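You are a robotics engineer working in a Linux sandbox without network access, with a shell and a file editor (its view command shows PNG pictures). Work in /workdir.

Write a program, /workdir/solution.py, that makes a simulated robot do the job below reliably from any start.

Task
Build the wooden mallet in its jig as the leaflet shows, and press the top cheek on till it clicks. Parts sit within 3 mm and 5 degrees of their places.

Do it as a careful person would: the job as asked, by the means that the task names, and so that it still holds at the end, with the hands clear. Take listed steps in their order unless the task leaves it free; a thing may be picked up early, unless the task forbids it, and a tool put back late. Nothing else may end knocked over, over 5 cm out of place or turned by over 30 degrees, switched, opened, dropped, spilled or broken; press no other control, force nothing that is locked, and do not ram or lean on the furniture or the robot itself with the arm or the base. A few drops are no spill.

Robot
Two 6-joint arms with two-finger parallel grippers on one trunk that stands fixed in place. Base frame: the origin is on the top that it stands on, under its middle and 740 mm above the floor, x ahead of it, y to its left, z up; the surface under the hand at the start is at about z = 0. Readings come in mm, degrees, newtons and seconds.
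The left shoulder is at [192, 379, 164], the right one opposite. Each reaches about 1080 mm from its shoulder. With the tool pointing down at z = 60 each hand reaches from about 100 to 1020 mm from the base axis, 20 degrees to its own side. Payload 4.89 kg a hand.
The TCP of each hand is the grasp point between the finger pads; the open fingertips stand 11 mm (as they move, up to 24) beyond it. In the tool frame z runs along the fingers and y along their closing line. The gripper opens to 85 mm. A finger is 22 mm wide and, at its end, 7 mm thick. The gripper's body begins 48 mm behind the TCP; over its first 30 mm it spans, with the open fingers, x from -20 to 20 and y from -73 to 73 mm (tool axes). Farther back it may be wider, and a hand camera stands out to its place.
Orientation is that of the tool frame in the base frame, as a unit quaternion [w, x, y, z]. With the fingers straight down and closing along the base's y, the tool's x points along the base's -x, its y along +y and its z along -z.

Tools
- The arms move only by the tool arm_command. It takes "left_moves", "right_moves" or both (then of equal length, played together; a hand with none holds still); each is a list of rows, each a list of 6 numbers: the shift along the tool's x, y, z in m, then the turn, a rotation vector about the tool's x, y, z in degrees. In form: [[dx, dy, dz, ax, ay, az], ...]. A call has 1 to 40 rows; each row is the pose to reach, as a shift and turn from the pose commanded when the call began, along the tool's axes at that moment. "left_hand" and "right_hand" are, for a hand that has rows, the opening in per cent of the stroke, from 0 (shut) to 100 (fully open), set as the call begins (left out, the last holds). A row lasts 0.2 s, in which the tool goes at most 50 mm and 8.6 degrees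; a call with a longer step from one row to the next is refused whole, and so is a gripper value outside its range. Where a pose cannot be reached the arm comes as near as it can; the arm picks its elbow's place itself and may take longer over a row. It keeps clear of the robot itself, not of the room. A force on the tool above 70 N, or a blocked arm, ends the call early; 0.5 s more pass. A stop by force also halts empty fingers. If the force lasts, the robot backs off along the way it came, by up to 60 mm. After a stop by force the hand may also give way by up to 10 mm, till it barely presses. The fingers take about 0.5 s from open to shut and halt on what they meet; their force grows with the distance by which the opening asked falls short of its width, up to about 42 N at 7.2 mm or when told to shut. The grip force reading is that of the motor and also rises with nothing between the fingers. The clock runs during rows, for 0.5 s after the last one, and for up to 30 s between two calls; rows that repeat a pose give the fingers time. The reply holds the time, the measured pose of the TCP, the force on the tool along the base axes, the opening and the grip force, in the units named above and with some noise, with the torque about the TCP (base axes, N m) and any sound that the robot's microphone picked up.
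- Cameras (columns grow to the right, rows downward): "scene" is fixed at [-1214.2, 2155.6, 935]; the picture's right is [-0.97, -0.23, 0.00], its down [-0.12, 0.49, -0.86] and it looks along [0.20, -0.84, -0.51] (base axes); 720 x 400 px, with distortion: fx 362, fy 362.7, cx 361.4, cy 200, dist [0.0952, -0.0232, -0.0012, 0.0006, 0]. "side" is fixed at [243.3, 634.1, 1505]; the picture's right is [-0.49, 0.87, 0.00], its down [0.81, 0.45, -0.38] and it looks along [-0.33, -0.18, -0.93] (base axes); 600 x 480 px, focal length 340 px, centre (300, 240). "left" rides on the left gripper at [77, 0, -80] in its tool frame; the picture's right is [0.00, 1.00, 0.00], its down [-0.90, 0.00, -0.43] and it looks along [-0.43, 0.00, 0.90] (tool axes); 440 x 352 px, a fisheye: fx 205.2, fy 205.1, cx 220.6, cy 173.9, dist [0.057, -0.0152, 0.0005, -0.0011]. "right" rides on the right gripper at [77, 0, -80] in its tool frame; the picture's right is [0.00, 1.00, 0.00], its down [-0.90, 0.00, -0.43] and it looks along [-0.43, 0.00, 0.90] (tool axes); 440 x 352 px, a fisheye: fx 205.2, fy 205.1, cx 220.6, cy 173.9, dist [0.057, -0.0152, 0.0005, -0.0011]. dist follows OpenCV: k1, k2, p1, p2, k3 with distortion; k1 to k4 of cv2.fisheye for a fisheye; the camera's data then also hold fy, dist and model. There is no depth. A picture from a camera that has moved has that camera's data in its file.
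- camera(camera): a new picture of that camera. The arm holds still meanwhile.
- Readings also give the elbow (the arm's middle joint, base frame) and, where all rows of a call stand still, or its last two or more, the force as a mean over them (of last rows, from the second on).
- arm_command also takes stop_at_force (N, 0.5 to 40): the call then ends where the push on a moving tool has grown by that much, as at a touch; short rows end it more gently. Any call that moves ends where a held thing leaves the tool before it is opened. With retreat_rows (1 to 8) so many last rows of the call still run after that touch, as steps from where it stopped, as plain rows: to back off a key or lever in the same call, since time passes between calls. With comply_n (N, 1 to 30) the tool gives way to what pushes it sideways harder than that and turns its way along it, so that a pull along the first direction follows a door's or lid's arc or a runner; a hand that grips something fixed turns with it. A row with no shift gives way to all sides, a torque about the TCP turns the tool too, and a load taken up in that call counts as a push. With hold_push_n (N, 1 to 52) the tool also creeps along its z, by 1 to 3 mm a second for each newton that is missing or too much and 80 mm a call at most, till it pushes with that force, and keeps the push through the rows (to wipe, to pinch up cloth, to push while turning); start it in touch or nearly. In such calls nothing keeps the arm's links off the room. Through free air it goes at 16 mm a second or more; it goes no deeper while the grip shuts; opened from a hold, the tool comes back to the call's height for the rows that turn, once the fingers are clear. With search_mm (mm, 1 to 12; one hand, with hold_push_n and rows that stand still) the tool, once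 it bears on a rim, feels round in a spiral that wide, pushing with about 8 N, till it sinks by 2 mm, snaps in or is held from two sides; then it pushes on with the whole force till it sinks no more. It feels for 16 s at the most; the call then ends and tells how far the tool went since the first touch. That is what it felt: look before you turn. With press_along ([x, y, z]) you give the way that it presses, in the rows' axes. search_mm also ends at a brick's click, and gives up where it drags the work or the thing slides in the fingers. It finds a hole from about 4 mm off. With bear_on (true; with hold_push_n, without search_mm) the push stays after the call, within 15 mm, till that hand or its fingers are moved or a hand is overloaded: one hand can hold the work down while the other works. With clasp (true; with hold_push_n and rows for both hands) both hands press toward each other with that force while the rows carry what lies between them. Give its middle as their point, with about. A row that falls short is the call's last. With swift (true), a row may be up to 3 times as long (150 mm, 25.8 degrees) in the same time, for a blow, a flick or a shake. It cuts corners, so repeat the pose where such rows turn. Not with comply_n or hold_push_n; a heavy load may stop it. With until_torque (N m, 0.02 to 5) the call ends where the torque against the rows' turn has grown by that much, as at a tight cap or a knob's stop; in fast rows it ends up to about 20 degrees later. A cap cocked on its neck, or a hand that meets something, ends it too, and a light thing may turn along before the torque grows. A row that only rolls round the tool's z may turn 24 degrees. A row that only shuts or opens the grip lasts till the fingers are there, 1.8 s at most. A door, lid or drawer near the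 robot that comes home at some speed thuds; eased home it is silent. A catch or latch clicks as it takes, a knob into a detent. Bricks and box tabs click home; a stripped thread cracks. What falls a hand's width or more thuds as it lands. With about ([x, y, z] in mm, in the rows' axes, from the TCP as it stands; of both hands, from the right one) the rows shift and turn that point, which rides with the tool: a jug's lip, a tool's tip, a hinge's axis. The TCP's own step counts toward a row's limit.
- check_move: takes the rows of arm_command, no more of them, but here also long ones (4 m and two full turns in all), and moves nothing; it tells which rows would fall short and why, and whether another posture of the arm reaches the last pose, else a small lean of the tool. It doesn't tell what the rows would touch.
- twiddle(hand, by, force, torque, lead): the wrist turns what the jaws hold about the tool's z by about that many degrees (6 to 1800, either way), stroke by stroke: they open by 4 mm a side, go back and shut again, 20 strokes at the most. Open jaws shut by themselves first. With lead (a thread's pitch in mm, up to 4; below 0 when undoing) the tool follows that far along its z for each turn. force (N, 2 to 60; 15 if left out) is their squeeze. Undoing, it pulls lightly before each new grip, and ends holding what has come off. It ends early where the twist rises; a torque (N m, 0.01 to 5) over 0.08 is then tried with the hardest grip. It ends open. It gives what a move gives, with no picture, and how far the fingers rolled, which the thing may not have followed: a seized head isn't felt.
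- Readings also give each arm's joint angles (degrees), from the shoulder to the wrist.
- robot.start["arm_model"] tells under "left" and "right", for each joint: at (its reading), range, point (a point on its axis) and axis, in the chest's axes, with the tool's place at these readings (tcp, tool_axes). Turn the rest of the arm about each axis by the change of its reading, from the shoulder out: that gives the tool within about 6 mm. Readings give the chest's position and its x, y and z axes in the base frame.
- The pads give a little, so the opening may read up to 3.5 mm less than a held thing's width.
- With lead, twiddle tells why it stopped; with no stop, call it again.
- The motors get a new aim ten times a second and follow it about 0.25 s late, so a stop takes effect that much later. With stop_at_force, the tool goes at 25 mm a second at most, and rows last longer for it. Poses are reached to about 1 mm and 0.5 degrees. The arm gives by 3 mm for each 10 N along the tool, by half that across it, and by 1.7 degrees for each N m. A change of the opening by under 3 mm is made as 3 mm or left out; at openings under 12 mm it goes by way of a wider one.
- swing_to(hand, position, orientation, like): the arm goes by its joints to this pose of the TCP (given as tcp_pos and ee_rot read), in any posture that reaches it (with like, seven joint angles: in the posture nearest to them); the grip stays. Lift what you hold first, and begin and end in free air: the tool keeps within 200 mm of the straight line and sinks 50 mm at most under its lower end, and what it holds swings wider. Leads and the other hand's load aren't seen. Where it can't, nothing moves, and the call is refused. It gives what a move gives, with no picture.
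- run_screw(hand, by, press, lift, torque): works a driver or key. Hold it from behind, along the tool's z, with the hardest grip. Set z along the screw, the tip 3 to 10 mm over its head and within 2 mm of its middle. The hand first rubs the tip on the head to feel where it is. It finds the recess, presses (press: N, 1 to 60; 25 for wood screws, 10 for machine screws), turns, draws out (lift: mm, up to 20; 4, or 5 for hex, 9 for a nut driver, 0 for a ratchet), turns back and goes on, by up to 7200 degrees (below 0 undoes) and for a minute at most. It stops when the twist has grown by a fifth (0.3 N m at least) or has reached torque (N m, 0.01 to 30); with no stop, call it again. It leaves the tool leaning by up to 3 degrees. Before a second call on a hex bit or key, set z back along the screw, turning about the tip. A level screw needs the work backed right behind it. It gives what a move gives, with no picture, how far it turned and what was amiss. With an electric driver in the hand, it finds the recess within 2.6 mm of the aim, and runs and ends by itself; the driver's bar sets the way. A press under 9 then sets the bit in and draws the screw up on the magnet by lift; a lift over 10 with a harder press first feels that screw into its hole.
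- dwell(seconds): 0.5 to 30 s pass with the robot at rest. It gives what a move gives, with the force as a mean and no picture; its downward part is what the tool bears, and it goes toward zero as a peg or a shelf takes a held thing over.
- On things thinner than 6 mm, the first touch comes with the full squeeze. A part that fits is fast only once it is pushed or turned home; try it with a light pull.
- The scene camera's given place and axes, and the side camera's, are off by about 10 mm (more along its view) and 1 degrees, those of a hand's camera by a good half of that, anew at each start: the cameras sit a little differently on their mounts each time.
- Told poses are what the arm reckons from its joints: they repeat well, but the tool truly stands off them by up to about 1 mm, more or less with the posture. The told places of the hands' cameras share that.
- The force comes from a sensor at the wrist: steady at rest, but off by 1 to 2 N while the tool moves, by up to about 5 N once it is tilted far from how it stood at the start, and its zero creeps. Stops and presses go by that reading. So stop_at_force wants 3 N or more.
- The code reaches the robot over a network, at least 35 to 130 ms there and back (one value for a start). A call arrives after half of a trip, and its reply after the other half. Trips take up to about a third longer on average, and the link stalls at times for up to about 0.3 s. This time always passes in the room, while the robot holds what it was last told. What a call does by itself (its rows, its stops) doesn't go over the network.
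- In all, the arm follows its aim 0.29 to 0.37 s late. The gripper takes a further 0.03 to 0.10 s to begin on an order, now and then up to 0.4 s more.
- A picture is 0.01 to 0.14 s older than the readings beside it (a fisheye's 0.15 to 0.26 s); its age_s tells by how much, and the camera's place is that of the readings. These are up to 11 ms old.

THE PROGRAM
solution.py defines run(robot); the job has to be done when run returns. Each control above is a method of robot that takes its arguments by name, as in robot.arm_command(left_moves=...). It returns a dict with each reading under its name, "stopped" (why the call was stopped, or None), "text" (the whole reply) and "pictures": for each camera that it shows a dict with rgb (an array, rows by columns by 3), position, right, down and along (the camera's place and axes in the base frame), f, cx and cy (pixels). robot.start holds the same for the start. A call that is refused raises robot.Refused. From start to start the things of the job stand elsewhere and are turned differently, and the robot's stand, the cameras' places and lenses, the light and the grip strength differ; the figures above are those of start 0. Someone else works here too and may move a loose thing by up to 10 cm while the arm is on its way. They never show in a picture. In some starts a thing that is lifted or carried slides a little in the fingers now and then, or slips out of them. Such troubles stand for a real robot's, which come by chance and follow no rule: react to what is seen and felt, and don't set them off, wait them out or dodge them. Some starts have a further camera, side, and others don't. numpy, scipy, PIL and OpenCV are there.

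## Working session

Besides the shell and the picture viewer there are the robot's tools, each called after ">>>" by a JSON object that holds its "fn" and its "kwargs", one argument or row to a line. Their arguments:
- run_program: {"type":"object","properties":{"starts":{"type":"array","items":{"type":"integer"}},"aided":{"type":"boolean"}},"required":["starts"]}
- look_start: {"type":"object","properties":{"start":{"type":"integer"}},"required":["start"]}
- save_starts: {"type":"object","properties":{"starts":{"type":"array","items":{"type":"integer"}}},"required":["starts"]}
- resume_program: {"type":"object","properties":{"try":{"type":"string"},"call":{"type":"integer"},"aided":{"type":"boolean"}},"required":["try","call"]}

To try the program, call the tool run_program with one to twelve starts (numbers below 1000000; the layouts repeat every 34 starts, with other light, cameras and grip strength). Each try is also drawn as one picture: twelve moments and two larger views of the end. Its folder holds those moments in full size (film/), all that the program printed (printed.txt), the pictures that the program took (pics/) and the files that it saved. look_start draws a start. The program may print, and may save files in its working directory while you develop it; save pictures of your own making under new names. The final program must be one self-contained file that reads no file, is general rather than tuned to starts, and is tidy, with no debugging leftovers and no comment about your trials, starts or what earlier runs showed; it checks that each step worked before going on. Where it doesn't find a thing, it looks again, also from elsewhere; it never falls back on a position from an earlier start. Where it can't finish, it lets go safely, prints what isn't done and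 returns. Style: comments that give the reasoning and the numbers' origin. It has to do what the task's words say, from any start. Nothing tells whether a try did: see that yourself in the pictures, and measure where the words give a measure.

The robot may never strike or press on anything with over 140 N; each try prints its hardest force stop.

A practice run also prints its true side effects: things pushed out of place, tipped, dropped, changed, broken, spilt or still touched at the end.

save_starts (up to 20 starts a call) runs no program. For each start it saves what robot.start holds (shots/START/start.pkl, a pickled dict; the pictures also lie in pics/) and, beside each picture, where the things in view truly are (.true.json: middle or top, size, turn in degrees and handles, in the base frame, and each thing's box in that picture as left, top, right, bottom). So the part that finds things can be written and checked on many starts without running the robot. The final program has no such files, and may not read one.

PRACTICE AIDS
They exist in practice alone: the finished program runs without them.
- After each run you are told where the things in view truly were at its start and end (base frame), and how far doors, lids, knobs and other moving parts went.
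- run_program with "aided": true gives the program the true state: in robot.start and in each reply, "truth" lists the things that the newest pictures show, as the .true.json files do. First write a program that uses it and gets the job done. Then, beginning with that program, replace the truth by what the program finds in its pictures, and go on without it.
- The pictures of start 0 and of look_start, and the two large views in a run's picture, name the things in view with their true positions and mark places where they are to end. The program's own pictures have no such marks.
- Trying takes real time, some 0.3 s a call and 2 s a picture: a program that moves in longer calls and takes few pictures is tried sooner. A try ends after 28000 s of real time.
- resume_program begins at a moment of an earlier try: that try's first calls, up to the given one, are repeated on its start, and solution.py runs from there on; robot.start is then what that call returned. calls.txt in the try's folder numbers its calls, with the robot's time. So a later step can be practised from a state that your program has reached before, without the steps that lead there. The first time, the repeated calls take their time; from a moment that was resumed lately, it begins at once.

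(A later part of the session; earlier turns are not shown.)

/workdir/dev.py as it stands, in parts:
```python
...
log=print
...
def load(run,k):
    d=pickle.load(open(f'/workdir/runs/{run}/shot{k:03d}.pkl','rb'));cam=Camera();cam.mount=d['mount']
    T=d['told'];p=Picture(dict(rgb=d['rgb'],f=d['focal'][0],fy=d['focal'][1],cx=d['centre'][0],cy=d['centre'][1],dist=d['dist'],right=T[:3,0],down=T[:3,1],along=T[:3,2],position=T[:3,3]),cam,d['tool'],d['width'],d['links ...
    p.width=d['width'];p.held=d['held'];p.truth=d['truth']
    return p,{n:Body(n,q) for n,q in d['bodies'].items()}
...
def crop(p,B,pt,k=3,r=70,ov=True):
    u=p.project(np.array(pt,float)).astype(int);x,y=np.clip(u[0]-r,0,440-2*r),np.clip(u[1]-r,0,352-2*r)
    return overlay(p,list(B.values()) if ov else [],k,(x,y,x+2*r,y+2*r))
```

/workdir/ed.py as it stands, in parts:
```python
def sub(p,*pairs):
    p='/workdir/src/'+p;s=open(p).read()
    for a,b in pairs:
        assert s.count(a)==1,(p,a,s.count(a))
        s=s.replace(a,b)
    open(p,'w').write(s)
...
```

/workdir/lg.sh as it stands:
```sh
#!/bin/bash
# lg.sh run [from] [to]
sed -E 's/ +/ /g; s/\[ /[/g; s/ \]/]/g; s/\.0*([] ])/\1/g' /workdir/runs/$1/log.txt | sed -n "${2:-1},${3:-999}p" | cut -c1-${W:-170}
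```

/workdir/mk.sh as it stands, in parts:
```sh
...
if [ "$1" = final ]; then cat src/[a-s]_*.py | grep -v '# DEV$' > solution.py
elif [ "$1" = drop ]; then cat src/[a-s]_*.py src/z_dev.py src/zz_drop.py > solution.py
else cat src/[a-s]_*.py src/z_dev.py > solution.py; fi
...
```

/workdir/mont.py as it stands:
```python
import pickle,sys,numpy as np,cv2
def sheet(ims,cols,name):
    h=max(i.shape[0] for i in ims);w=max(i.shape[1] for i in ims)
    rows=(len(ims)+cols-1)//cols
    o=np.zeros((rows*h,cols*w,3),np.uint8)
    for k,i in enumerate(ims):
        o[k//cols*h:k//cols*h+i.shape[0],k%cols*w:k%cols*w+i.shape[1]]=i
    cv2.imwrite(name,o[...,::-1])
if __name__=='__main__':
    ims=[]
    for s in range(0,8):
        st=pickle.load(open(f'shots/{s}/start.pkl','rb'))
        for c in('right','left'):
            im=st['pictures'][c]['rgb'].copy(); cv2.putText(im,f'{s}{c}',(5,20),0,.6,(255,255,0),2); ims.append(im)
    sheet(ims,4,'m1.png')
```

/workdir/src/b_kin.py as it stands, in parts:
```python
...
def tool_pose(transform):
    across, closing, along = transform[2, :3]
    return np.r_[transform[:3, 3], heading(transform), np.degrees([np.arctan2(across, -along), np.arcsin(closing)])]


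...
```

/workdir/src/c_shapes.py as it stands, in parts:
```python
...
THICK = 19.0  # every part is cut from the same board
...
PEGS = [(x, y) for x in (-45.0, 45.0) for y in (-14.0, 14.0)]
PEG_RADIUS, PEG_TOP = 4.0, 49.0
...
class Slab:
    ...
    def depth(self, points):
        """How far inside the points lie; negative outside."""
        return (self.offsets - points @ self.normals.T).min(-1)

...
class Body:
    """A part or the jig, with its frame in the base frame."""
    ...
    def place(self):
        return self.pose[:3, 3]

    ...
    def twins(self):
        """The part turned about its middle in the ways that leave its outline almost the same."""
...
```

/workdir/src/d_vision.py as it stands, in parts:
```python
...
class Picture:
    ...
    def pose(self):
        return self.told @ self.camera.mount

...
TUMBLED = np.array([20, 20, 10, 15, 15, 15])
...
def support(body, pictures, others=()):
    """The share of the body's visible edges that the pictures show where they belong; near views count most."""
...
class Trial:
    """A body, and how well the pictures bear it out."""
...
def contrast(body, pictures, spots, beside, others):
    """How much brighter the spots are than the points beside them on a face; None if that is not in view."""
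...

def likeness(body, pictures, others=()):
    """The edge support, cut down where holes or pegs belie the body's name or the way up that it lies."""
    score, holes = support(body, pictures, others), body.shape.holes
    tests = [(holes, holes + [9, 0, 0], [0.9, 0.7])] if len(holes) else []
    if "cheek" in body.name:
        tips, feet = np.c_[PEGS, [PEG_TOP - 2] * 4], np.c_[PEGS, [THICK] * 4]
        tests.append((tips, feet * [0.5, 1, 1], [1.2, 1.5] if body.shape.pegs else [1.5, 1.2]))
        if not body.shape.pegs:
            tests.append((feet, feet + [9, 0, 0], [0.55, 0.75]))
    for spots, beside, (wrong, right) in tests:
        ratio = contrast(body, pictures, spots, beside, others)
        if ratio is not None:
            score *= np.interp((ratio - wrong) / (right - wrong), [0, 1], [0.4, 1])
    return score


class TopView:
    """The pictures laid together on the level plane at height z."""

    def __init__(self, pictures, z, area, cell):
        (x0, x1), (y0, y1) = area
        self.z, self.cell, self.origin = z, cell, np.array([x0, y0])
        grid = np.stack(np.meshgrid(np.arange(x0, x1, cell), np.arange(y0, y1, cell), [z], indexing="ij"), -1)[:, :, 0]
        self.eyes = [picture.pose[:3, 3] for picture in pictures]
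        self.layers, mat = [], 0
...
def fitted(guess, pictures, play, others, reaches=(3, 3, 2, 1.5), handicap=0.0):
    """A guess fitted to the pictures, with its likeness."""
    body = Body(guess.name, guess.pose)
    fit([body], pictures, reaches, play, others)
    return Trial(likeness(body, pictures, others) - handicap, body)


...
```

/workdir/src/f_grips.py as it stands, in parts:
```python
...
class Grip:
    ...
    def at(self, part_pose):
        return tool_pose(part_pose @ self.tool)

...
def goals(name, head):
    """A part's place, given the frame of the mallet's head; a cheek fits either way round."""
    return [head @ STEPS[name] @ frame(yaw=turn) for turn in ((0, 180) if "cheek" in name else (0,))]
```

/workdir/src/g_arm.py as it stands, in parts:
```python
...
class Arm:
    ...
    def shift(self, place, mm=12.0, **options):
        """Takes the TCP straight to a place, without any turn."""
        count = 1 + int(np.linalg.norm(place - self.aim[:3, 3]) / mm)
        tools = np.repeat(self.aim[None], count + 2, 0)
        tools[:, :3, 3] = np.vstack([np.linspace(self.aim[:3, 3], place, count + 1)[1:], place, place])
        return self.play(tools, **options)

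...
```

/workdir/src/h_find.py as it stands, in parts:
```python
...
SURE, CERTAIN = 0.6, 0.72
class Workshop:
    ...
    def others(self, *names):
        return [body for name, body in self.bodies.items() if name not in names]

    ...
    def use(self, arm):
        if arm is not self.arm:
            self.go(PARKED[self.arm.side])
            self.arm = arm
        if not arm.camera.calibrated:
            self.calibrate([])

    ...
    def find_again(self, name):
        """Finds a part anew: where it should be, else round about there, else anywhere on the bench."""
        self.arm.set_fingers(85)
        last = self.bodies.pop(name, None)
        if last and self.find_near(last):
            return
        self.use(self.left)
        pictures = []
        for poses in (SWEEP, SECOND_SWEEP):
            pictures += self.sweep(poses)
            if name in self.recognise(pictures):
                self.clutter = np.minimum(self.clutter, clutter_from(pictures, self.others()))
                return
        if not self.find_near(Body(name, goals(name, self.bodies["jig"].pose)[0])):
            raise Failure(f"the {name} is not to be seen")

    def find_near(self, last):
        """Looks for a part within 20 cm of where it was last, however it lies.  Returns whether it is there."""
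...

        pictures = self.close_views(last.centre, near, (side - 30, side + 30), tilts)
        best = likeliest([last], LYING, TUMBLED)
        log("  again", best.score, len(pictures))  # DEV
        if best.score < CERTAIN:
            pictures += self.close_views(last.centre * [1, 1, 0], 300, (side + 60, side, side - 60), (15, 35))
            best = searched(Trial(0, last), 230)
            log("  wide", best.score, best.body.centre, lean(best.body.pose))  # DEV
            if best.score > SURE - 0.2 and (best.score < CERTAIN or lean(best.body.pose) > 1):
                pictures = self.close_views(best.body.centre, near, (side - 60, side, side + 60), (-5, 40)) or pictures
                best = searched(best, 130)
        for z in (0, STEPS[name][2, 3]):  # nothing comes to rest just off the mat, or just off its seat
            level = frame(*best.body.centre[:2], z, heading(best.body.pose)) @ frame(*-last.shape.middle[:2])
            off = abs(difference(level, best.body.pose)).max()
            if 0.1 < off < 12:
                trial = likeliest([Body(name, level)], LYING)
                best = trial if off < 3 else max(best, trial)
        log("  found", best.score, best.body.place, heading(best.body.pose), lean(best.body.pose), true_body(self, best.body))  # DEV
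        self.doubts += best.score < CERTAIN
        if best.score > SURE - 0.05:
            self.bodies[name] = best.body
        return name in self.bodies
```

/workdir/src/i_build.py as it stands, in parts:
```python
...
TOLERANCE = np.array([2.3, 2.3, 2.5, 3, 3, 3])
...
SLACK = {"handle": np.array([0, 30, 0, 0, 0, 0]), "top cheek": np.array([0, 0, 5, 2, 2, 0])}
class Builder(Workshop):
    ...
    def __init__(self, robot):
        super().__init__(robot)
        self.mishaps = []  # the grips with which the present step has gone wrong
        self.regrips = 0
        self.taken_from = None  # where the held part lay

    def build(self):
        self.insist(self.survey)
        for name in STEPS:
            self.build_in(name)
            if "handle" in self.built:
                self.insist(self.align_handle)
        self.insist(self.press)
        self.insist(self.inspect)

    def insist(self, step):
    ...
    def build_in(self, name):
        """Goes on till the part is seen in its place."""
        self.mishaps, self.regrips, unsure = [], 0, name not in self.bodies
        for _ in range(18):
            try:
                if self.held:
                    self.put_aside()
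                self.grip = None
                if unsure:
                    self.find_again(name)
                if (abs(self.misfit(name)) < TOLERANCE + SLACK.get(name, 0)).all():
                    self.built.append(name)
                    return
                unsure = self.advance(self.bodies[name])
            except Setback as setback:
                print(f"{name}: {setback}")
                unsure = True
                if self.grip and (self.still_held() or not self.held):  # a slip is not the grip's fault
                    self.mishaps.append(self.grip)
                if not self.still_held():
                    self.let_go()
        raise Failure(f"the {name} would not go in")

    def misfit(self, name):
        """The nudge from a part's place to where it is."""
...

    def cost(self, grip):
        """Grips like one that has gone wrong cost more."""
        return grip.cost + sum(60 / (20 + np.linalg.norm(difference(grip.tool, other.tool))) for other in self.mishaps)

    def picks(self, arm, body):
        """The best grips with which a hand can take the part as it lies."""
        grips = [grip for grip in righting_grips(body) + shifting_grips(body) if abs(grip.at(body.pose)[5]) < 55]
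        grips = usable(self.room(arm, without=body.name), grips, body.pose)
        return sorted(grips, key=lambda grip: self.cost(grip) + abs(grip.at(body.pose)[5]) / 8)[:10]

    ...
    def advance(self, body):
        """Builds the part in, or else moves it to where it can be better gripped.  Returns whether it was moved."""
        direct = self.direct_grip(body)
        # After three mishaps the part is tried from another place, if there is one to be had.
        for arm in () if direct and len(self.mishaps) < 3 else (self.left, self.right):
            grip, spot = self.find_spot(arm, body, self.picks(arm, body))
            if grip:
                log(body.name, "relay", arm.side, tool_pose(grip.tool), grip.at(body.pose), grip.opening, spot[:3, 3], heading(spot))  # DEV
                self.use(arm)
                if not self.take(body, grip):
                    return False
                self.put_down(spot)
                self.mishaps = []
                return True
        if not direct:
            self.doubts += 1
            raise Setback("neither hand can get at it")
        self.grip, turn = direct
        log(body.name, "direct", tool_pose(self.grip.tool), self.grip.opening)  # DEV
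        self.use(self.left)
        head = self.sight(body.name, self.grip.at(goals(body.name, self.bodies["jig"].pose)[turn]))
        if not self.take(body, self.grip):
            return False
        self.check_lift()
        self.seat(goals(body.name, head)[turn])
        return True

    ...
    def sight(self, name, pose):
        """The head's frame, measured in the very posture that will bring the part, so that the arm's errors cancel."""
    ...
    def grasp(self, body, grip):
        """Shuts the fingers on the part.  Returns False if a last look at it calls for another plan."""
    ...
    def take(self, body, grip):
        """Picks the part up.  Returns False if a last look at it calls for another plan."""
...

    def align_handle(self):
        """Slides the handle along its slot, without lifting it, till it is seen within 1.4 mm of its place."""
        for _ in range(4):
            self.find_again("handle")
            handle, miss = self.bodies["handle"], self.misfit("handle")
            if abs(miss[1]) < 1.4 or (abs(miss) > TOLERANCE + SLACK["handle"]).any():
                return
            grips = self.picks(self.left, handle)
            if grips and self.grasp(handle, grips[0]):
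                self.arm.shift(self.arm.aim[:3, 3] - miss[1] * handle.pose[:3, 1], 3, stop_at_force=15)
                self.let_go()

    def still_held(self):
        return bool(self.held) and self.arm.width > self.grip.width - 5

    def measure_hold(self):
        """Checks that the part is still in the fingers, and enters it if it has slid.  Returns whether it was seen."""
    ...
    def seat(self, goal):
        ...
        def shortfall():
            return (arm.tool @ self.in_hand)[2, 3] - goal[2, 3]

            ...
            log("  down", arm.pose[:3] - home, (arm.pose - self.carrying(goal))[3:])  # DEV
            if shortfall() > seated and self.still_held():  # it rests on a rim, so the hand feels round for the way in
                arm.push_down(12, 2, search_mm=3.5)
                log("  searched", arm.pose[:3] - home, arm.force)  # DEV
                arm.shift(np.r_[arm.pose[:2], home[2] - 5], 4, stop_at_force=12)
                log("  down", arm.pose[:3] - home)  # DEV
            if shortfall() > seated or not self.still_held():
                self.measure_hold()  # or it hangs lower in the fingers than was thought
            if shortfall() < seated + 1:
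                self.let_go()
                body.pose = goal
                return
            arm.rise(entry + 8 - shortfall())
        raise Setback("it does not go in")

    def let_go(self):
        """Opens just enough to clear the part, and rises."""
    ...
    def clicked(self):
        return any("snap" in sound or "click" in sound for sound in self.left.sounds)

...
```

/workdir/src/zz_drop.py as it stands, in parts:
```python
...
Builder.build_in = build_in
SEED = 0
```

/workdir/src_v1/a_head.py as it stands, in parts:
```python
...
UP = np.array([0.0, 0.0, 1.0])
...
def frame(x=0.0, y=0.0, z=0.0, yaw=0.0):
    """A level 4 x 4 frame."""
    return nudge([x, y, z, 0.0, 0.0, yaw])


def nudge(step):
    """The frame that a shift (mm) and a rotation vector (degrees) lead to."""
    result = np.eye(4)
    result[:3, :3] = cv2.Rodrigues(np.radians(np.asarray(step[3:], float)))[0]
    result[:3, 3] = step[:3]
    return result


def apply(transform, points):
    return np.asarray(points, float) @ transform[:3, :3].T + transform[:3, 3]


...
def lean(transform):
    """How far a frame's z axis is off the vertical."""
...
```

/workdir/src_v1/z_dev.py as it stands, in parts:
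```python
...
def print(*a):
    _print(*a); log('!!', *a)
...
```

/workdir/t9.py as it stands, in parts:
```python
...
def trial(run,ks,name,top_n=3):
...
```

>>> {"fn": "run_program", "kwargs": {
  "starts": [69,70,72,74,77,78,82,83],
  "aided": true
}}

```text
start 69: the program ran to its end; ended at 734 s after 367 calls; force stops 0; side effects: none; picture: runs/020_start69/film.png
truly, at the start (base frame, mm): pegged mallet cheek middle [237.0, 599.0, 25.0], turned -119.0 degrees; mallet core block middle [362.0, 707.0, 10.0], turned 86.0 degrees; mallet core block middle [391.0, 183.0, 10.0], turned -105.0 degrees; mallet handle middle [403.0, 415.0, 9.0], turned -79.0 degrees; smooth mallet cheek middle [242.0, 107.0, 10.0], turned 39.0 degrees; new sanding sleeve middle [260.0, -25.0, 38.0], turned -90.0 degrees; mallet leaflet middle [609.0, 438.0, 133.0], turned -98.0 degrees
truly, at the end (base frame, mm): pegged mallet cheek middle [272.0, 465.0, 37.0], turned 90.0 degrees; mallet core block middle [311.0, 465.0, 41.0], turned -90.0 degrees; mallet core block middle [233.0, 465.0, 41.0], turned -90.0 degrees; mallet handle middle [271.0, 352.0, 40.0], turned -90.0 degrees; smooth mallet cheek middle [272.0, 465.0, 60.0], turned 90.0 degrees; spindle knob middle [290.0, -345.0, 166.0], turned -90.0 degrees; drum washer middle [290.0, -345.0, 149.0], turned -90.0 degrees; mallet leaflet middle [609.0, 438.0, 133.0], turned -98.0 degrees; worn sanding sleeve middle [290.0, -345.0, 106.0], turned -90.0 degrees; sander leaflet middle [599.0, -345.0, 133.0], turned -90.0 degrees; spindle sanding machine middle [291.0, -345.0, 85.0], turned -90.0 degrees
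The mallet is built, and its top cheek has clicked.

start 70: the program ran to its end; ended at 973 s after 470 calls; force stops 0; side effects: none; picture: runs/020_start70/film.png
truly, at the start (base frame, mm): pegged mallet cheek middle [192.0, 716.0, 25.0], turned -94.0 degrees; mallet core block middle [424.0, 719.0, 10.0], turned -140.0 degrees; mallet core block middle [263.0, 217.0, 10.0], turned -64.0 degrees; mallet handle middle [403.0, 451.0, 9.0], turned -89.0 degrees; smooth mallet cheek middle [104.0, 203.0, 10.0], turned 169.0 degrees; new sanding sleeve middle [260.0, 75.0, 38.0], turned -90.0 degrees; spindle knob middle [290.0, -245.0, 166.0], turned -90.0 degrees; drum washer middle [290.0, -245.0, 149.0], turned -90.0 degrees; sander leaflet middle [599.0, -245.0, 133.0], turned -90.0 degrees; worn sanding sleeve middle [290.0, -245.0, 106.0], turned -90.0 degrees; spindle sanding machine middle [291.0, -245.0, 85.0], turned -90.0 degrees; mallet leaflet middle [563.0, 407.0, 133.0], turned -83.0 degrees
truly, at the end (base frame, mm): pegged mallet cheek middle [273.0, 565.0, 37.0], turned 90.0 degrees; mallet core block middle [312.0, 565.0, 41.0], turned -90.0 degrees; mallet core block middle [234.0, 566.0, 41.0], turned -90.0 degrees; mallet handle middle [273.0, 453.0, 40.0], turned -90.0 degrees; smooth mallet cheek middle [273.0, 565.0, 60.0], turned -90.0 degrees; spindle knob middle [290.0, -245.0, 166.0], turned -90.0 degrees; drum washer middle [290.0, -245.0, 149.0], turned -90.0 degrees; worn sanding sleeve middle [290.0, -245.0, 106.0], turned -90.0 degrees; sander leaflet middle [599.0, -245.0, 133.0], turned -90.0 degrees; spindle sanding machine middle [291.0, -245.0, 85.0], turned -90.0 degrees; mallet leaflet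 middle [563.0, 407.0, 133.0], turned -83.0 degrees
The mallet is built, and its top cheek has clicked.

start 72: the program ran to its end; ended at 1029 s after 475 calls; force stops 0; side effects: none; picture: runs/020_start72/film.png
truly, at the start (base frame, mm): pegged mallet cheek middle [180.0, 693.0, 25.0], turned 84.0 degrees; mallet core block middle [349.0, 700.0, 10.0], turned -116.0 degrees; mallet core block middle [315.0, 216.0, 10.0], turned -62.0 degrees; mallet handle middle [402.0, 471.0, 9.0], turned -94.0 degrees; smooth mallet cheek middle [79.0, 270.0, 10.0], turned -126.0 degrees; mallet leaflet middle [560.0, 452.0, 133.0], turned -91.0 degrees; new sanding sleeve middle [260.0, 75.0, 38.0], turned -90.0 degrees; spindle knob middle [290.0, -245.0, 166.0], turned -90.0 degrees; drum washer middle [290.0, -245.0, 149.0], turned -90.0 degrees; sander leaflet middle [599.0, -245.0, 133.0], turned -90.0 degrees; worn sanding sleeve middle [290.0, -245.0, 106.0], turned -90.0 degrees; spindle sanding machine middle [291.0, -245.0, 85.0], turned -90.0 degrees
truly, at the end (base frame, mm): pegged mallet cheek middle [272.0, 566.0, 37.0], turned -90.0 degrees; mallet core block middle [311.0, 566.0, 41.0], turned -90.0 degrees; mallet core block middle [232.0, 566.0, 41.0], turned -90.0 degrees; mallet handle middle [272.0, 453.0, 40.0], turned -90.0 degrees; smooth mallet cheek middle [272.0, 566.0, 60.0], turned -90.0 degrees; spindle knob middle [290.0, -245.0, 166.0], turned -90.0 degrees; drum washer middle [290.0, -245.0, 149.0], turned -90.0 degrees; worn sanding sleeve middle [290.0, -245.0, 106.0], turned -90.0 degrees; sander leaflet middle [599.0, -245.0, 133.0], turned -90.0 degrees; mallet leaflet middle [560.0, 452.0,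 133.0], turned -91.0 degrees; spindle sanding machine middle [291.0, -245.0, 85.0], turned -90.0 degrees
near block: the arm did not get to its goal (stopped in row 5 (left hand): the held thing left the tool; the commanded pose is now the measured one)
The mallet is built, and its top cheek has clicked.

start 74: the program ran to its end; ended at 1342 s after 586 calls; force stops 0; side effects: none; picture: runs/020_start74/film.png
truly, at the start (base frame, mm): pegged mallet cheek middle [100.0, 657.0, 25.0], turned 7.0 degrees; mallet core block middle [292.0, 789.0, 10.0], turned 32.0 degrees; mallet core block middle [386.0, 204.0, 10.0], turned -117.0 degrees; mallet handle middle [437.0, 470.0, 9.0], turned 85.0 degrees; smooth mallet cheek middle [263.0, 193.0, 10.0], turned -103.0 degrees; new sanding sleeve middle [260.0, 75.0, 38.0], turned -90.0 degrees; spindle knob middle [290.0, -245.0, 166.0], turned -90.0 degrees; drum washer middle [290.0, -245.0, 149.0], turned -90.0 degrees; mallet leaflet middle [605.0, 391.0, 133.0], turned -84.0 degrees; sander leaflet middle [599.0, -245.0, 133.0], turned -90.0 degrees; worn sanding sleeve middle [290.0, -245.0, 106.0], turned -90.0 degrees
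truly, at the end (base frame, mm): pegged mallet cheek middle [272.0, 565.0, 37.0], turned 90.0 degrees; mallet core block middle [230.0, 674.0, 10.0], turned 90.0 degrees; mallet core block middle [233.0, 565.0, 41.0], turned -90.0 degrees; mallet handle middle [273.0, 452.0, 40.0], turned -90.0 degrees; smooth mallet cheek middle [387.0, 305.0, 29.0], turned 157.0 degrees; spindle knob middle [290.0, -245.0, 166.0], turned -90.0 degrees; drum washer middle [290.0, -245.0, 149.0], turned -90.0 degrees; worn sanding sleeve middle [290.0, -245.0, 106.0], turned -90.0 degrees; sander leaflet middle [599.0, -245.0, 133.0], turned -90.0 degrees; spindle sanding machine middle [291.0, -245.0, 85.0], turned -90.0 degrees; mallet leaflet middle [605.0, 391.0, 133.0], turned -84.0 degrees; new sanding sleeve middle [260.0, 75.0, 38.0], turned -90.0 degrees
solution.py:735: RuntimeWarning: invalid value encountered in divide
  total += (weight * nearness).sum(1) / weight.sum(1)
Not done: the top cheek is not to be seen.  Parts not built in: top cheek.

start 77: the program ran to its end; ended at 859 s after 430 calls; force stops 0; side effects: none; picture: runs/020_start77/film.png
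truly, at the start (base frame, mm): pegged mallet cheek middle [390.0, 476.0, 25.0], turned 173.0 degrees; mallet core block middle [187.0, 358.0, 10.0], turned -89.0 degrees; mallet core block middle [430.0, -73.0, 10.0], turned -87.0 degrees; mallet handle middle [415.0, 154.0, 9.0], turned -93.0 degrees; smooth mallet cheek middle [223.0, -81.0, 10.0], turned 169.0 degrees; label feeder middle [301.0, 1000.0, 38.0], turned -90.0 degrees; mallet leaflet middle [621.0, 237.0, 133.0], turned -87.0 degrees; new sanding sleeve middle [260.0, -225.0, 38.0], turned -90.0 degrees; brown mailer right inner wall middle [223.0, 1133.0, 2.0], turned to 0.0 degrees (shut 90.0, open 0.0)
truly, at the end (base frame, mm): pegged mallet cheek middle [273.0, 265.0, 37.0], turned -90.0 degrees; mallet core block middle [312.0, 265.0, 41.0], turned -90.0 degrees; mallet core block middle [233.0, 265.0, 41.0], turned -90.0 degrees; mallet handle middle [272.0, 152.0, 40.0], turned -90.0 degrees; smooth mallet cheek middle [273.0, 265.0, 60.0], turned -90.0 degrees; mallet leaflet middle [621.0, 237.0, 133.0], turned -87.0 degrees; spindle knob middle [290.0, -545.0, 166.0], turned -90.0 degrees; drum washer middle [290.0, -545.0, 149.0], turned -90.0 degrees; worn sanding sleeve middle [290.0, -545.0, 106.0], turned -90.0 degrees; new sanding sleeve middle [260.0, -225.0, 38.0], turned -90.0 degrees; sander leaflet middle [599.0, -545.0, 133.0], turned -90.0 degrees; spindle sanding machine middle [291.0, -545.0, 85.0], turned -90.0 degrees
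truly, parts that move: brown mailer right inner wall turns from 90 (shut) to 0 (open) degrees: 0 at the start, 0 to 0 on the way, 0 at the end
far block: the fingers shut to 0 mm
solution.py:735: RuntimeWarning: invalid value encountered in divide
  total += (weight * nearness).sum(1) / weight.sum(1)
The mallet is built, and its top cheek has clicked.

start 78: the program ran to its end; ended at 813 s after 381 calls; force stops 0; side effects: none; picture: runs/020_start78/film.png
truly, at the start (base frame, mm): pegged mallet cheek middle [127.0, 694.0, 25.0], turned -118.0 degrees; mallet core block middle [282.0, 721.0, 10.0], turned 77.0 degrees; mallet core block middle [363.0, 216.0, 10.0], turned -117.0 degrees; mallet handle middle [398.0, 467.0, 9.0], turned -84.0 degrees; smooth mallet cheek middle [102.0, 252.0, 10.0], turned 132.0 degrees; new sanding sleeve middle [260.0, 75.0, 38.0], turned -90.0 degrees; spindle knob middle [290.0, -245.0, 166.0], turned -90.0 degrees; drum washer middle [290.0, -245.0, 149.0], turned -90.0 degrees; worn sanding sleeve middle [290.0, -245.0, 106.0], turned -90.0 degrees; spindle sanding machine middle [291.0, -245.0, 85.0], turned -90.0 degrees; sander leaflet middle [599.0, -245.0, 133.0], turned -90.0 degrees
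truly, at the end (base frame, mm): pegged mallet cheek middle [272.0, 566.0, 37.0], turned -90.0 degrees; mallet core block middle [311.0, 566.0, 41.0], turned -90.0 degrees; mallet core block middle [233.0, 566.0, 41.0], turned -90.0 degrees; mallet handle middle [272.0, 453.0, 40.0], turned -90.0 degrees; smooth mallet cheek middle [272.0, 566.0, 60.0], turned -90.0 degrees; spindle knob middle [290.0, -245.0, 166.0], turned -90.0 degrees; drum washer middle [290.0, -245.0, 149.0], turned -90.0 degrees; worn sanding sleeve middle [290.0, -245.0, 106.0], turned -90.0 degrees; sander leaflet middle [599.0, -245.0, 133.0], turned -90.0 degrees; mallet leaflet middle [584.0, 475.0, 133.0], turned -96.0 degrees; spindle sanding machine middle [291.0, -245.0, 85.0], turned -90.0 degrees
The mallet is built, and its top cheek has clicked.

start 82: the program ran to its end; ended at 744 s after 383 calls; force stops 0; side effects: none; picture: runs/020_start82/film.png
truly, at the start (base frame, mm): pegged mallet cheek middle [211.0, 806.0, 25.0], turned -122.0 degrees; mallet core block middle [184.0, 666.0, 10.0], turned -169.0 degrees; mallet core block middle [472.0, 236.0, 10.0], turned -115.0 degrees; mallet handle middle [405.0, 494.0, 9.0], turned -92.0 degrees; smooth mallet cheek middle [148.0, 171.0, 10.0], turned -90.0 degrees; new sanding sleeve middle [260.0, 75.0, 38.0], turned -90.0 degrees; spindle knob middle [290.0, -245.0, 166.0], turned -90.0 degrees; drum washer middle [290.0, -245.0, 149.0], turned -90.0 degrees; worn sanding sleeve middle [290.0, -245.0, 106.0], turned -90.0 degrees; spindle sanding machine middle [291.0, -245.0, 85.0], turned -90.0 degrees; sander leaflet middle [599.0, -245.0, 133.0], turned -90.0 degrees; mallet leaflet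 middle [556.0, 507.0, 133.0], turned -92.0 degrees
truly, at the end (base frame, mm): pegged mallet cheek middle [273.0, 566.0, 37.0], turned -90.0 degrees; mallet core block middle [312.0, 566.0, 41.0], turned -90.0 degrees; mallet core block middle [234.0, 566.0, 41.0], turned -90.0 degrees; mallet handle middle [273.0, 453.0, 40.0], turned -90.0 degrees; smooth mallet cheek middle [273.0, 566.0, 60.0], turned -90.0 degrees; spindle knob middle [290.0, -245.0, 166.0], turned -90.0 degrees; mallet leaflet middle [556.0, 507.0, 133.0], turned -92.0 degrees; drum washer middle [290.0, -245.0, 149.0], turned -90.0 degrees; worn sanding sleeve middle [290.0, -245.0, 106.0], turned -90.0 degrees; sander leaflet middle [599.0, -245.0, 133.0], turned -90.0 degrees; spindle sanding machine middle [291.0, -245.0, 85.0], turned -90.0 degrees
The mallet is built, and its top cheek has clicked.

start 83: the program ran to its end; ended at 810 s after 395 calls; force stops 0; side effects: none; picture: runs/020_start83/film.png
truly, at the start (base frame, mm): pegged mallet cheek middle [86.0, 621.0, 25.0], turned 52.0 degrees; mallet core block middle [381.0, 683.0, 10.0], turned -18.0 degrees; mallet core block middle [287.0, 218.0, 10.0], turned -128.0 degrees; mallet handle middle [417.0, 441.0, 9.0], turned 81.0 degrees; smooth mallet cheek middle [102.0, 194.0, 10.0], turned -45.0 degrees; spindle knob middle [290.0, -245.0, 166.0], turned -90.0 degrees; new sanding sleeve middle [260.0, 75.0, 38.0], turned -90.0 degrees; drum washer middle [290.0, -245.0, 149.0], turned -90.0 degrees; worn sanding sleeve middle [290.0, -245.0, 106.0], turned -90.0 degrees; spindle sanding machine middle [291.0, -245.0, 85.0], turned -90.0 degrees; sander leaflet middle [599.0, -245.0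, 133.0], turned -90.0 degrees; mallet leaflet middle [596.0, 505.0, 133.0], turned -94.0 degrees
truly, at the end (base frame, mm): pegged mallet cheek middle [272.0, 565.0, 37.0], turned -90.0 degrees; mallet core block middle [312.0, 565.0, 41.0], turned -90.0 degrees; mallet core block middle [233.0, 566.0, 41.0], turned -90.0 degrees; mallet handle middle [271.0, 453.0, 40.0], turned -90.0 degrees; smooth mallet cheek middle [272.0, 565.0, 60.0], turned -90.0 degrees; spindle knob middle [290.0, -245.0, 166.0], turned -90.0 degrees; drum washer middle [290.0, -245.0, 149.0], turned -90.0 degrees; mallet leaflet middle [596.0, 505.0, 133.0], turned -94.0 degrees; worn sanding sleeve middle [290.0, -245.0, 106.0], turned -90.0 degrees; sander leaflet middle [599.0, -245.0, 133.0], turned -90.0 degrees; spindle sanding machine middle [291.0, -245.0, 85.0], turned -90.0 degrees
handle: it did not come up
The mallet is built, and its top cheek has clicked.
```

```bash
cd /workdir; W=160 ./lg.sh 020_start74 | grep -vE "^ (gripped|way|mark|down)|hold|fresh|over" | sed -n '/D.*far block/,$p' | cut -c1-150 | head -90
```

```text
DROPPED far block [261.54 829.94 130 82.45 12.74 0] 43.31
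[64][65] again 0.27 2
[66][67][68] wide 0.9 [268.63 831.17 9.5] 0.0
 found 0.9 [268.33 837.06 0] 92.9 0 true [0.8 -0.4 0.5] tilt 0
 misfit far block [-48.78 272.39 -31.02 -0.01 0 92.88]
far block direct [-1.19 0 25.17 -0 15 0] 72.0
[69] mark pegged cheek 0.89 [272.29 564.88 12] -0.01
[75][76] again 0.82 2
 found 0.82 [317.37 563.98 31] 0.19 0 true [0.5 1 0.5] tilt 0
 misfit far block [0.16 -0.7 0 -0 -0 0.17]
[77][78] again 0.94 2
 found 0.94 [381.1 205.76 0] -27.27 0 true [-0.7 0.7 0.5] tilt 180
 > 580 heard: thud
DROPPED near block [427.35 217.19 130 30.48 24.42 0] 51.54
[81][82] again 0.07 2
[83][84][85] wide 0.78 [434.91 185.04 25.9] 89.97
[86][87][88] found 0.88 [430.95 193.67 19.62] 114.74 89.97 true [0.5 -0.1 0.1] tilt 90
 misfit near block [203.61 -371.06 -11.35 87.02 -55.77 87.11]
near block relay left [38.12 0 9.5 -161.57 -71.57 -90] [434.89 185.05 57.74 24.74 -0.04 -0.03] 43 [420 200 0] 120.0
[92][93] again 0.91 2
 found 0.91 [419.01 195.86 0] 123.66 0 true [0 -0.3 0.5] tilt 180
 misfit near block [191.68 -368.86 -30.97 -0 0 123.64]
near block direct [8.01 0 25.17 -0 15 0] 72.0
[94] mark pegged cheek 0.88 [272.82 564.85 12] 0.07
[100][101] again 0.87 2
 found 0.87 [227.75 564.11 31] 0.25 0 true [0.4 0.9 0.5] tilt 180
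 misfit near block [0.54 -0.55 -0 -0 -0 0.24]
[102][103] again 0.95 2
 found 0.95 [436.91 470.17 -0] 175.29 0 true [-0.1 0.2 -0.5] tilt 0
DROPPED handle [364.4 486.38 130 -97.47 12.42 0] 47.09
[106][107] again 0.08 2
[108][109][110] wide 0.6 [391.48 483.68 16.92] 86.66
[111][112][113] found 0.68 [382.09 484.3 14.16] -177.63 86.66 true [3.3 1.7 -0.4] tilt 90
 misfit handle [109.85 32.59 -16.83 -122.59 -3.21 -130]
handle relay left [24.42 0 9.5 -161.57 -71.57 -90] [390.13 484.9 39.09 92.4 0.61 -3.34] 43 [395 500 0] -180.0
[117][118] again 0.9 2
 found 0.9 [401.55 497.64 -0] -177.79 0 true [0.5 -0.4 -0.5] tilt 0
 misfit handle [129.32 45.93 -30.99 0 -0.01 -177.81]
handle direct [0 8.92 29.2 90 30 0] 42.85
[119] mark far block 0.95 [317.52 564.65 31] -0.42
[125][126] again 0.89 2
 found 0.89 [272.86 454.92 31] 0.58 0 true [0.1 0.1 -0.5] tilt 0
 misfit handle [0.62 3.24 0.01 -0 -0 0.56]
[127][128] again 0.9 2
 found 0.9 [272.86 454.93 31] 0.58 0 true [0.1 0.1 -0.5] tilt 0
 misfit handle [0.62 3.25 0.01 -0 -0 0.56]
[130][131] again 0.9 2
 found 0.9 [273.21 452 31] 0.5 0 true [-0.2 -0 -0.5] tilt 0
 misfit handle [0.96 0.33 0.01 -0 -0 0.48]
[132][133] again 0.97 2
 found 0.97 [262.52 192.64 -0] -12.7 0 true [0.4 0.5 0.5] tilt 0
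 > 960 heard: thud
DROPPED top cheek [372.55 318.5 130 13.95 16.32 0] 40.59
[136][137] again 0.09 2
[138][139][140] wide 0.64 [389.22 303.95 29.13] 95.5
[141][142][143] found 0.52 [397.97 300.34 30] -113.81 95.5 true [0.1 -0.1 2.5] tilt 90
[144][145][146][147][148][149][150][151][152][153][154][155][156] again 0.48 2
[157][158][159] wide 0.69 [272.22 564.67 41.93] 178.1
[160][161][162] found 0.64 [272.53 564.35 51.42] 0.16 178.1 true [0.3 0.3 4.9] tilt 0
 misfit top cheek [-0.31 0.32 1.42 178.42 0.24 1.65]
top cheek relay left [-38.12 -0 -10.82 0 -150 -0] [310.84 564.18 61.53 0.16 31.06 1.58] 72 [270 675 0] -0.0
 > 1162.9 left hand out of reach, approached as far as the arm can: row 5 (row 5: the arm would meet the robot's body; short by 6 mm and 0 degrees)
[166][167] again 0.39 2
[168][169][170] wide 0.42 [272.18 614.7 31.54] 83.03
[171][172][173] found 0.33 [271.75 623.57 25.86] -155.42 83.03 true [-0.1 -3.9 50] tilt 0
[174][175][176][177][178][179][180][181][182][183][184][185][186] again 0.31 2
[187][188][189] wide 0.39 [232.8 709.49 9.5] 0.0
 found 0.39 [232.8 709.49 -0] 90.03 0 true [-35.5 2.8 0.5] tilt 0
!! Not done: the top cheek is not to be seen Parts not built in: top cheek.
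```

```bash
cd /workdir; cat > /tmp/a.py <<'E'
from dev import *
run='020_start74';L=[load(run,k) for k in range(136,144)];P=[p for p,_ in L];B=L[-1][1];o=list(B.values())
T=P[-1].truth;T=T['things'] if isinstance(T,dict) else T
print([t for t in T if 'smooth' in t['name']])
g=Body('top cheek',frame(387,305,29,157+90)@nudge([0,0,0,90,0,0])@frame(0,0,-9.5))
R=sorted([fitted(t,P[5:],TUMBLED,o) for t in g.twins()],reverse=True)
for r in R:print(r.score,support(r.body,P[5:],o),r.body.centre,lean(r.body.pose),[round(support(r.body,[p],o),2) for p in P])
b=R[0].body
sheet([crop(p,{**B,'top cheek':b},b.centre,2,100) for p in P[2:]],3,'m1.png')
E
./py /tmp/a.py
```

```text
[{'name': 'smooth mallet cheek', 'centre': [387.0, 305.0, 29.0], 'size': [58.0, 130.0, 19.0], 'yaw': 157.0, 'tilt': 90, 'foot_top_z': [0.0, 58.0]}]
0.3363338286857141 0.8408345717142852 [387.11 304.71  29.09] 90.21396698133974 [np.float64(0.8), np.float64(0.91), np.float64(0.94), np.float64(0.87), np.float64(0.85), np.float64(0.8), np.float64(0.79), np.float64(0.94)]
0.33633382868571404 0.8408345717142851 [387.11 304.71  29.09] 90.2139669813398 [np.float64(0.8), np.float64(0.91), np.float64(0.94), np.float64(0.87), np.float64(0.85), np.float64(0.8), np.float64(0.79), np.float64(0.94)]
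0.3356559553949095 0.8391398884872737 [387.11 304.71  29.09] 89.78602275532657 [np.float64(0.8), np.float64(0.91), np.float64(0.94), np.float64(0.87), np.float64(0.85), np.float64(0.8), np.float64(0.79), np.float64(0.94)]
0.3356559553949095 0.8391398884872737 [387.11 304.71  29.09] 89.78602275532661 [np.float64(0.8), np.float64(0.91), np.float64(0.94), np.float64(0.87), np.float64(0.85), np.float64(0.8), np.float64(0.79), np.float64(0.94)]
```

View /workdir/m1.png

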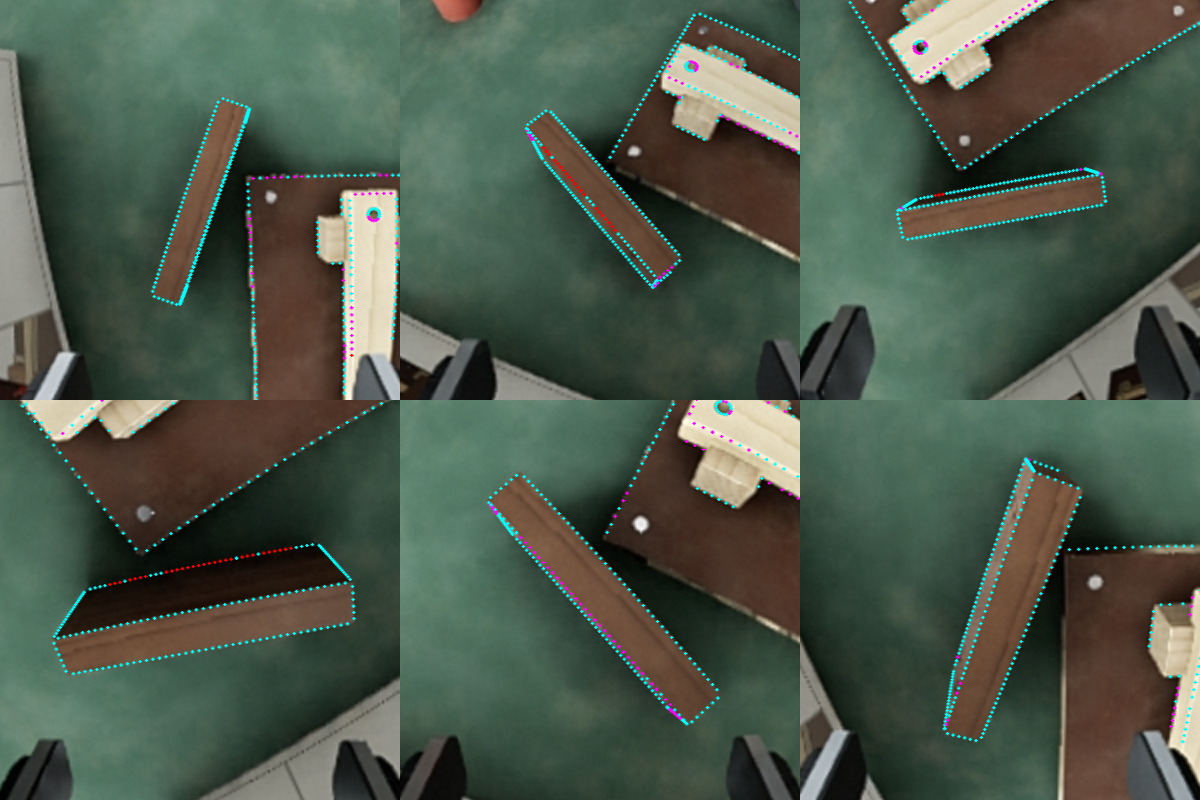

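```bash
cd /workdir; cat > /tmp/e.py <<'E'
from ed import *
cut('d_vision.py','def likeness','class TopView','''def intrusion(body, others):
    """The share of the body that would lie more than 4 mm deep in the others."""
    inner = body.shape.rim - 4 * body.shape.outward
    inner = apply(body.pose, np.vstack([inner - 4 * UP, inner - (THICK - 4) * UP]))
    inside = np.zeros(len(inner), bool)
    for other in others:
        local = apply(np.linalg.inv(other.pose), inner)
        inside |= np.any([slab.depth(local) > 0 for slab in other.shape.slabs], 0)
    return inside.mean()


def likeness(body, pictures, others):
    """The edge support, cut down where the room is taken, or holes or pegs belie the part's name or way up."""
    score, holes = support(body, pictures, others) * (1 - intrusion(body, others)) ** 2, body.shape.holes
    tests = [(holes, holes + [9, 0, 0], [0.9, 0.7])] if len(holes) else []
    if "cheek" in body.name:
        tips, feet = np.c_[PEGS, [PEG_TOP - 2] * 4], np.c_[PEGS, [THICK] * 4]
        tests.append((tips, feet * [0.5, 1, 1], [1.2, 1.5] if body.shape.pegs else [1.5, 1.2]))
        if not body.shape.pegs:
            tests.append((feet, feet + [9, 0, 0], [0.55, 0.75]))
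    cut = np.interp(abs(body.pose[2, 2]), [0.7, 0.95], [0.92, 0.4])  # a steep face may lie in deep shadow
    for spots, beside, (wrong, right) in tests:
        ratio = contrast(body, pictures, spots, beside, others)
        if ratio is not None:
            score *= np.interp((ratio - wrong) / (right - wrong), [0, 1], [cut, 1])
    return score


''')
sub('d_vision.py',('.sum(1) / weight.sum(1)','.sum(1) / (weight.sum(1) + 1e-6)'))
sub('h_find.py',('''        if not self.find_near(Body(name, goals(name, self.bodies["jig"].pose)[0])):
            raise''','''        seated = Body(name, goals(name, self.bodies["jig"].pose)[0])
        if not any(self.find_near(guess) for guess in (last, seated, last) if guess):
            raise'''))
E
./py /tmp/e.py; ./py /tmp/a.py | cut -c1-80; for s in 69 70 72 77 78 82 83; do echo == $s; W=130 ./lg.sh 020_start$s | grep -E "relay|!!|harness|out of reach|found 0.[0-6]|over 0.[0-6]|hold 0.[0-6]|SLID|no way" | cut -c1-110| sed -E 's/(\.[0-9])[0-9] /\1 /g; s/relay left .*/R/'; done
```

```text
[{'name': 'smooth mallet cheek', 'centre': [387.0, 305.0, 29.0], 'size': [58.0, 
0.7735678059771425 0.8408345717142852 [387.11 304.71  29.09] 90.21396698133974 [
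0.7735678059771424 0.8408345717142851 [387.11 304.71  29.09] 90.2139669813398 [n
0.7720086974082918 0.8391398884872737 [387.11 304.71  29.09] 89.78602275532657 [
0.7720086974082918 0.8391398884872737 [387.11 304.71  29.09] 89.78602275532661 [
== 69
pegged cheek R
!! The mallet is built, and its top cheek has clicked.
== 70
[23][24][25] found 0.6 [316.9 686.0 28.53] 23.7 90.4 true [1.2 0.7 0.7] tilt 90
pegged cheek R
far block R
near block R
near block R
top cheek relay right [1.7 0 24.3 -0 8 0] [104.5 204.0 24.3 79.2 8 -0] 72 [120 200 0] 100.0
!! The mallet is built, and its top cheek has clicked.
== 72
 found 0.3 [315.8 465.3 32.44] -9.1 89.7 true [0.4 -0.7 0.9] tilt 90
far block R
!! near block: the arm did not get to its goal (stopped in row 5 (left hand): the held thing left the tool; th
near block R
harness the arm did not get to its goal (stopped in row 4 (left hand): the held thing left the tool; the comma
harness it did not come up
top cheek relay right [-36.6 0 36.5 180 20 0] [110.1 249.6 36.5 -35.5 20 -0] 72 [120 250 0] 140.0
[135] hold 0.9 [-5.7 0 -10.0 -0.0 14.4 -0.05] SLID true [0.8 -0.2 0.5] tilt 15
[142] hold 0.8 [-0.2 0.1 -3.7 0.0 -0.1 -0.26] SLID true [-0.4 -0.4 0.5] tilt 0
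!! The mallet is built, and its top cheek has clicked.
== 77
far block R
!! far block: the fingers shut to 0 mm
near block R
near block R
handle R
top cheek R
!! The mallet is built, and its top cheek has clicked.
== 78
near block R
top cheek relay right [30 0 23 -0 0 0] [79.2 232.1 23 -138.2 -0 -0] 72 [120 250 0] -80.0
 found 0.6 [271.6 564.5 50] 179.9 0 true [-0.3 -0.5 1.5] tilt 0
!! The mallet is built, and its top cheek has clicked.
== 82
pegged cheek R
[22] hold 0.7 [-0.2 0.0 -3.5 0.2 -0.0 0.38] SLID true [0.2 -0.4 -0] tilt 0
[63] hold 0.9 [0.3 -0.2 -2.5 -0.0 -2.7 0.2] SLID true [-0.6 0.2 -0.3] tilt 177
handle R
[88] hold 0.9 [0.2 -3.5 -4.8 -3.1 -0.0 -0.4] SLID true [0.1 -0.1 1.6] tilt 3
!! The mallet is built, and its top cheek has clicked.
== 83
harness the fingers shut to 0 mm
harness it did not come up
handle R
!! handle: it did not come up
top cheek relay right [-1.7 0 24.3 180 8 0] [103.3 194.8 24.3 45.1 8 0] 72 [120 200 0] -180.0
!! The mallet is built, and its top cheek has clicked.
```

```bash
cd /workdir; W=150 ./lg.sh 020_start72 | grep -B3 -A5 "found 0.3"; W=150 ./lg.sh 020_start78 | grep -B8 -A12 "found 0.6"; cat > /tmp/a.py <<'E'
from dev import *
import re
S=[]
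for r in sorted(glob.glob('runs/02*'))+sorted(glob.glob('runs/019*')):
    for l in open(r+'/log.txt'):
        m=re.search(r'found (\S+) .*true \[(.*)\] tilt (\d+)',l)
        if m:S.append((float(m[1]),np.linalg.norm([float(x) for x in m[2].split()]),int(m[3])))
S=np.array(S);print(len(S),np.percentile(S[:,0],[0,1,2,5,10,50]))
E
./py /tmp/a.py
```

```text
DROPPED far block [308.22 518.83 137.2 -61.75 29.06 0] 37.31
[32][33] again 0.16 2
[34][35][36] wide 0.34 [325.24 463.79 38.39] 89.72
 found 0.34 [315.89 465.31 32.44] -9.14 89.72 true [0.4 -0.7 0.9] tilt 90
[37][38][39][40][41][42] near block 0.93 [308.86 214.04 0] 27.71
 handle 0.9 [401.54 471.49 -0] -4.24
 top cheek 0.71 [78.8 270.85 -0] 144.43
[43][44][45][46][47] near block 0.93 [308.91 214.13 0] 27.65
 handle 0.9 [401.5 471.44 -0] -4.29
 gripped 0 [-0.6 1.6 2.1] [-0.49 0.25 0.32 -0.19 -0.07 -0.17]
[102] fresh 0.85 true [0.4 0.5 0.5] tilt 0
[103] hold 0.97 [-0.15 -0.29 0.11 0.06 0.1 0.07] true [0 0.1 0.4] tilt 0
 way [121 247 51 -79 25 -0] [211 307 113 -57 26 -0] [277 566 112 -0 25 -0] [277 566 112 -0 25 -0]
[104] hold 0.97 [0.31 0.1 0.13 -0.01 0.12 0.05] true [-0.2 -0.1 -0.3] tilt 0
[105] hold 0.93 [0.24 -0 0.02 -0.01 0.09 0.05] true [-0.3 -0.2 0.1] tilt 0
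 down [0 -0.45 1.39] [-0 -0.11 0.12]
[106][107] again 0.74 2
 found 0.6 [271.69 564.51 50] 179.95 0 true [-0.3 -0.5 1.5] tilt 0
 misfit top cheek [0.64 0.71 0 0 0 -0.05]
[108][109] again 0.87 2
 found 0.87 [272.09 453 31] -0.18 0 true [-0.1 -0 -0.5] tilt 0
 misfit handle [-0.23 0.79 0.01 -0 -0 -0.18]
touch [0 4 0] [0.28 0.59 0.99 0.11 0.13 0.12] [0.9 0.9 1.3]
 > 794.2 heard: snap
press 30 [0.48 0.89 -0.61 0.11 -0.33 0.23] [-3 -5.5 29.1]
[110][111] again 0.87 2
 found 0.87 [272.22 453.31 31] -0.24 0 true [-0.2 -0.3 -0.5] tilt 0
 misfit handle [-0.1 1.1 0.01 -0 -0 -0.24]
[112][113] again 0.8 2
 found 0.78 [272.28 564.72 50] 179.94 0 true [0.3 -1.3 0.5] tilt 0
310 [0.33 0.53 0.66 0.75 0.78 0.88]
```

```bash
cd /workdir; cat > /tmp/e.py <<'E'
from ed import *
sub('h_find.py',('best = trial if off < 3 else max(best, trial)','best = Trial(best.score, trial.body) if off < 3 else max(best, trial)'),
('best.score > SURE - 0.2 and','best.score > SURE / 2 and'))
sub('i_build.py',('''            self.build_in(name)
            if "handle" in self.built:
                self.insist(self.align_handle)
''','''            self.build_in(name)
'''),
('''                if (abs(self.misfit(name)) < TOLERANCE + SLACK.get(name, 0)).all():
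''','''                if self.is_in(name):
'''),
('''    def cost(self''','''    def is_in(self, name):
        if name == "top cheek" and self.clicked():
            return True
        return (abs(self.misfit(name)) < TOLERANCE + SLACK.get(name, 0)).all()

    def cost(self'''),
('''        self.grip, turn = direct
        log(body.name, "direct", tool_pose(self.grip.tool), self.grip.opening)  # DEV
        self.use(self.left)
        head = self.sight(body.name, self.grip.at(goals(body.name, self.bodies["jig"].pose)[turn]))
        if not self.take(body, self.grip):
''','''        self.use(self.left)
        if body.name == "top cheek":  # the last chance; a falling cheek may even have shifted it
            self.align_handle()
        grip, turn = direct
        self.grip = grip
        log(body.name, "direct", tool_pose(grip.tool), grip.opening)  # DEV
        head = self.sight(body.name, grip.at(goals(body.name, self.bodies["jig"].pose)[turn]))
        if not self.take(body, grip):
'''),
('''            if shortfall() < seated + 1:''','''            if shortfall() < seated + 1 or body.name == "top cheek" and self.clicked():'''))
cut('i_build.py','    def align_handle','    def still_held','''    def align_handle(self):
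        """Slides the handle along its slot, without lifting it, till it is seen within 1.4 mm of its place."""
        for _ in range(4):
            self.find_again("handle")
            if not self.is_in("handle"):
                self.built.remove("handle")
                self.build_in("handle")
            handle, miss = self.bodies["handle"], self.misfit("handle")[1]
            if abs(miss) < 1.4:
                return
            grips = self.picks(self.left, handle)
            if grips and self.grasp(handle, grips[0]):
                self.arm.shift(self.arm.aim[:3, 3] - miss * handle.pose[:3, 1], 3, stop_at_force=15)
                self.let_go()

''')
sub('zz_drop.py',('SEED = 0','SEED = 1'),('''    self.mishaps = []
    for _ in range(1):''','''    self.mishaps = []
    self.dropped = getattr(self, "dropped", [])
    first = name not in self.dropped; self.dropped.append(name)
    for _ in range(first):'''))
E
./py /tmp/e.py; ./mk.sh drop
```

```text
1938 solution.py
```

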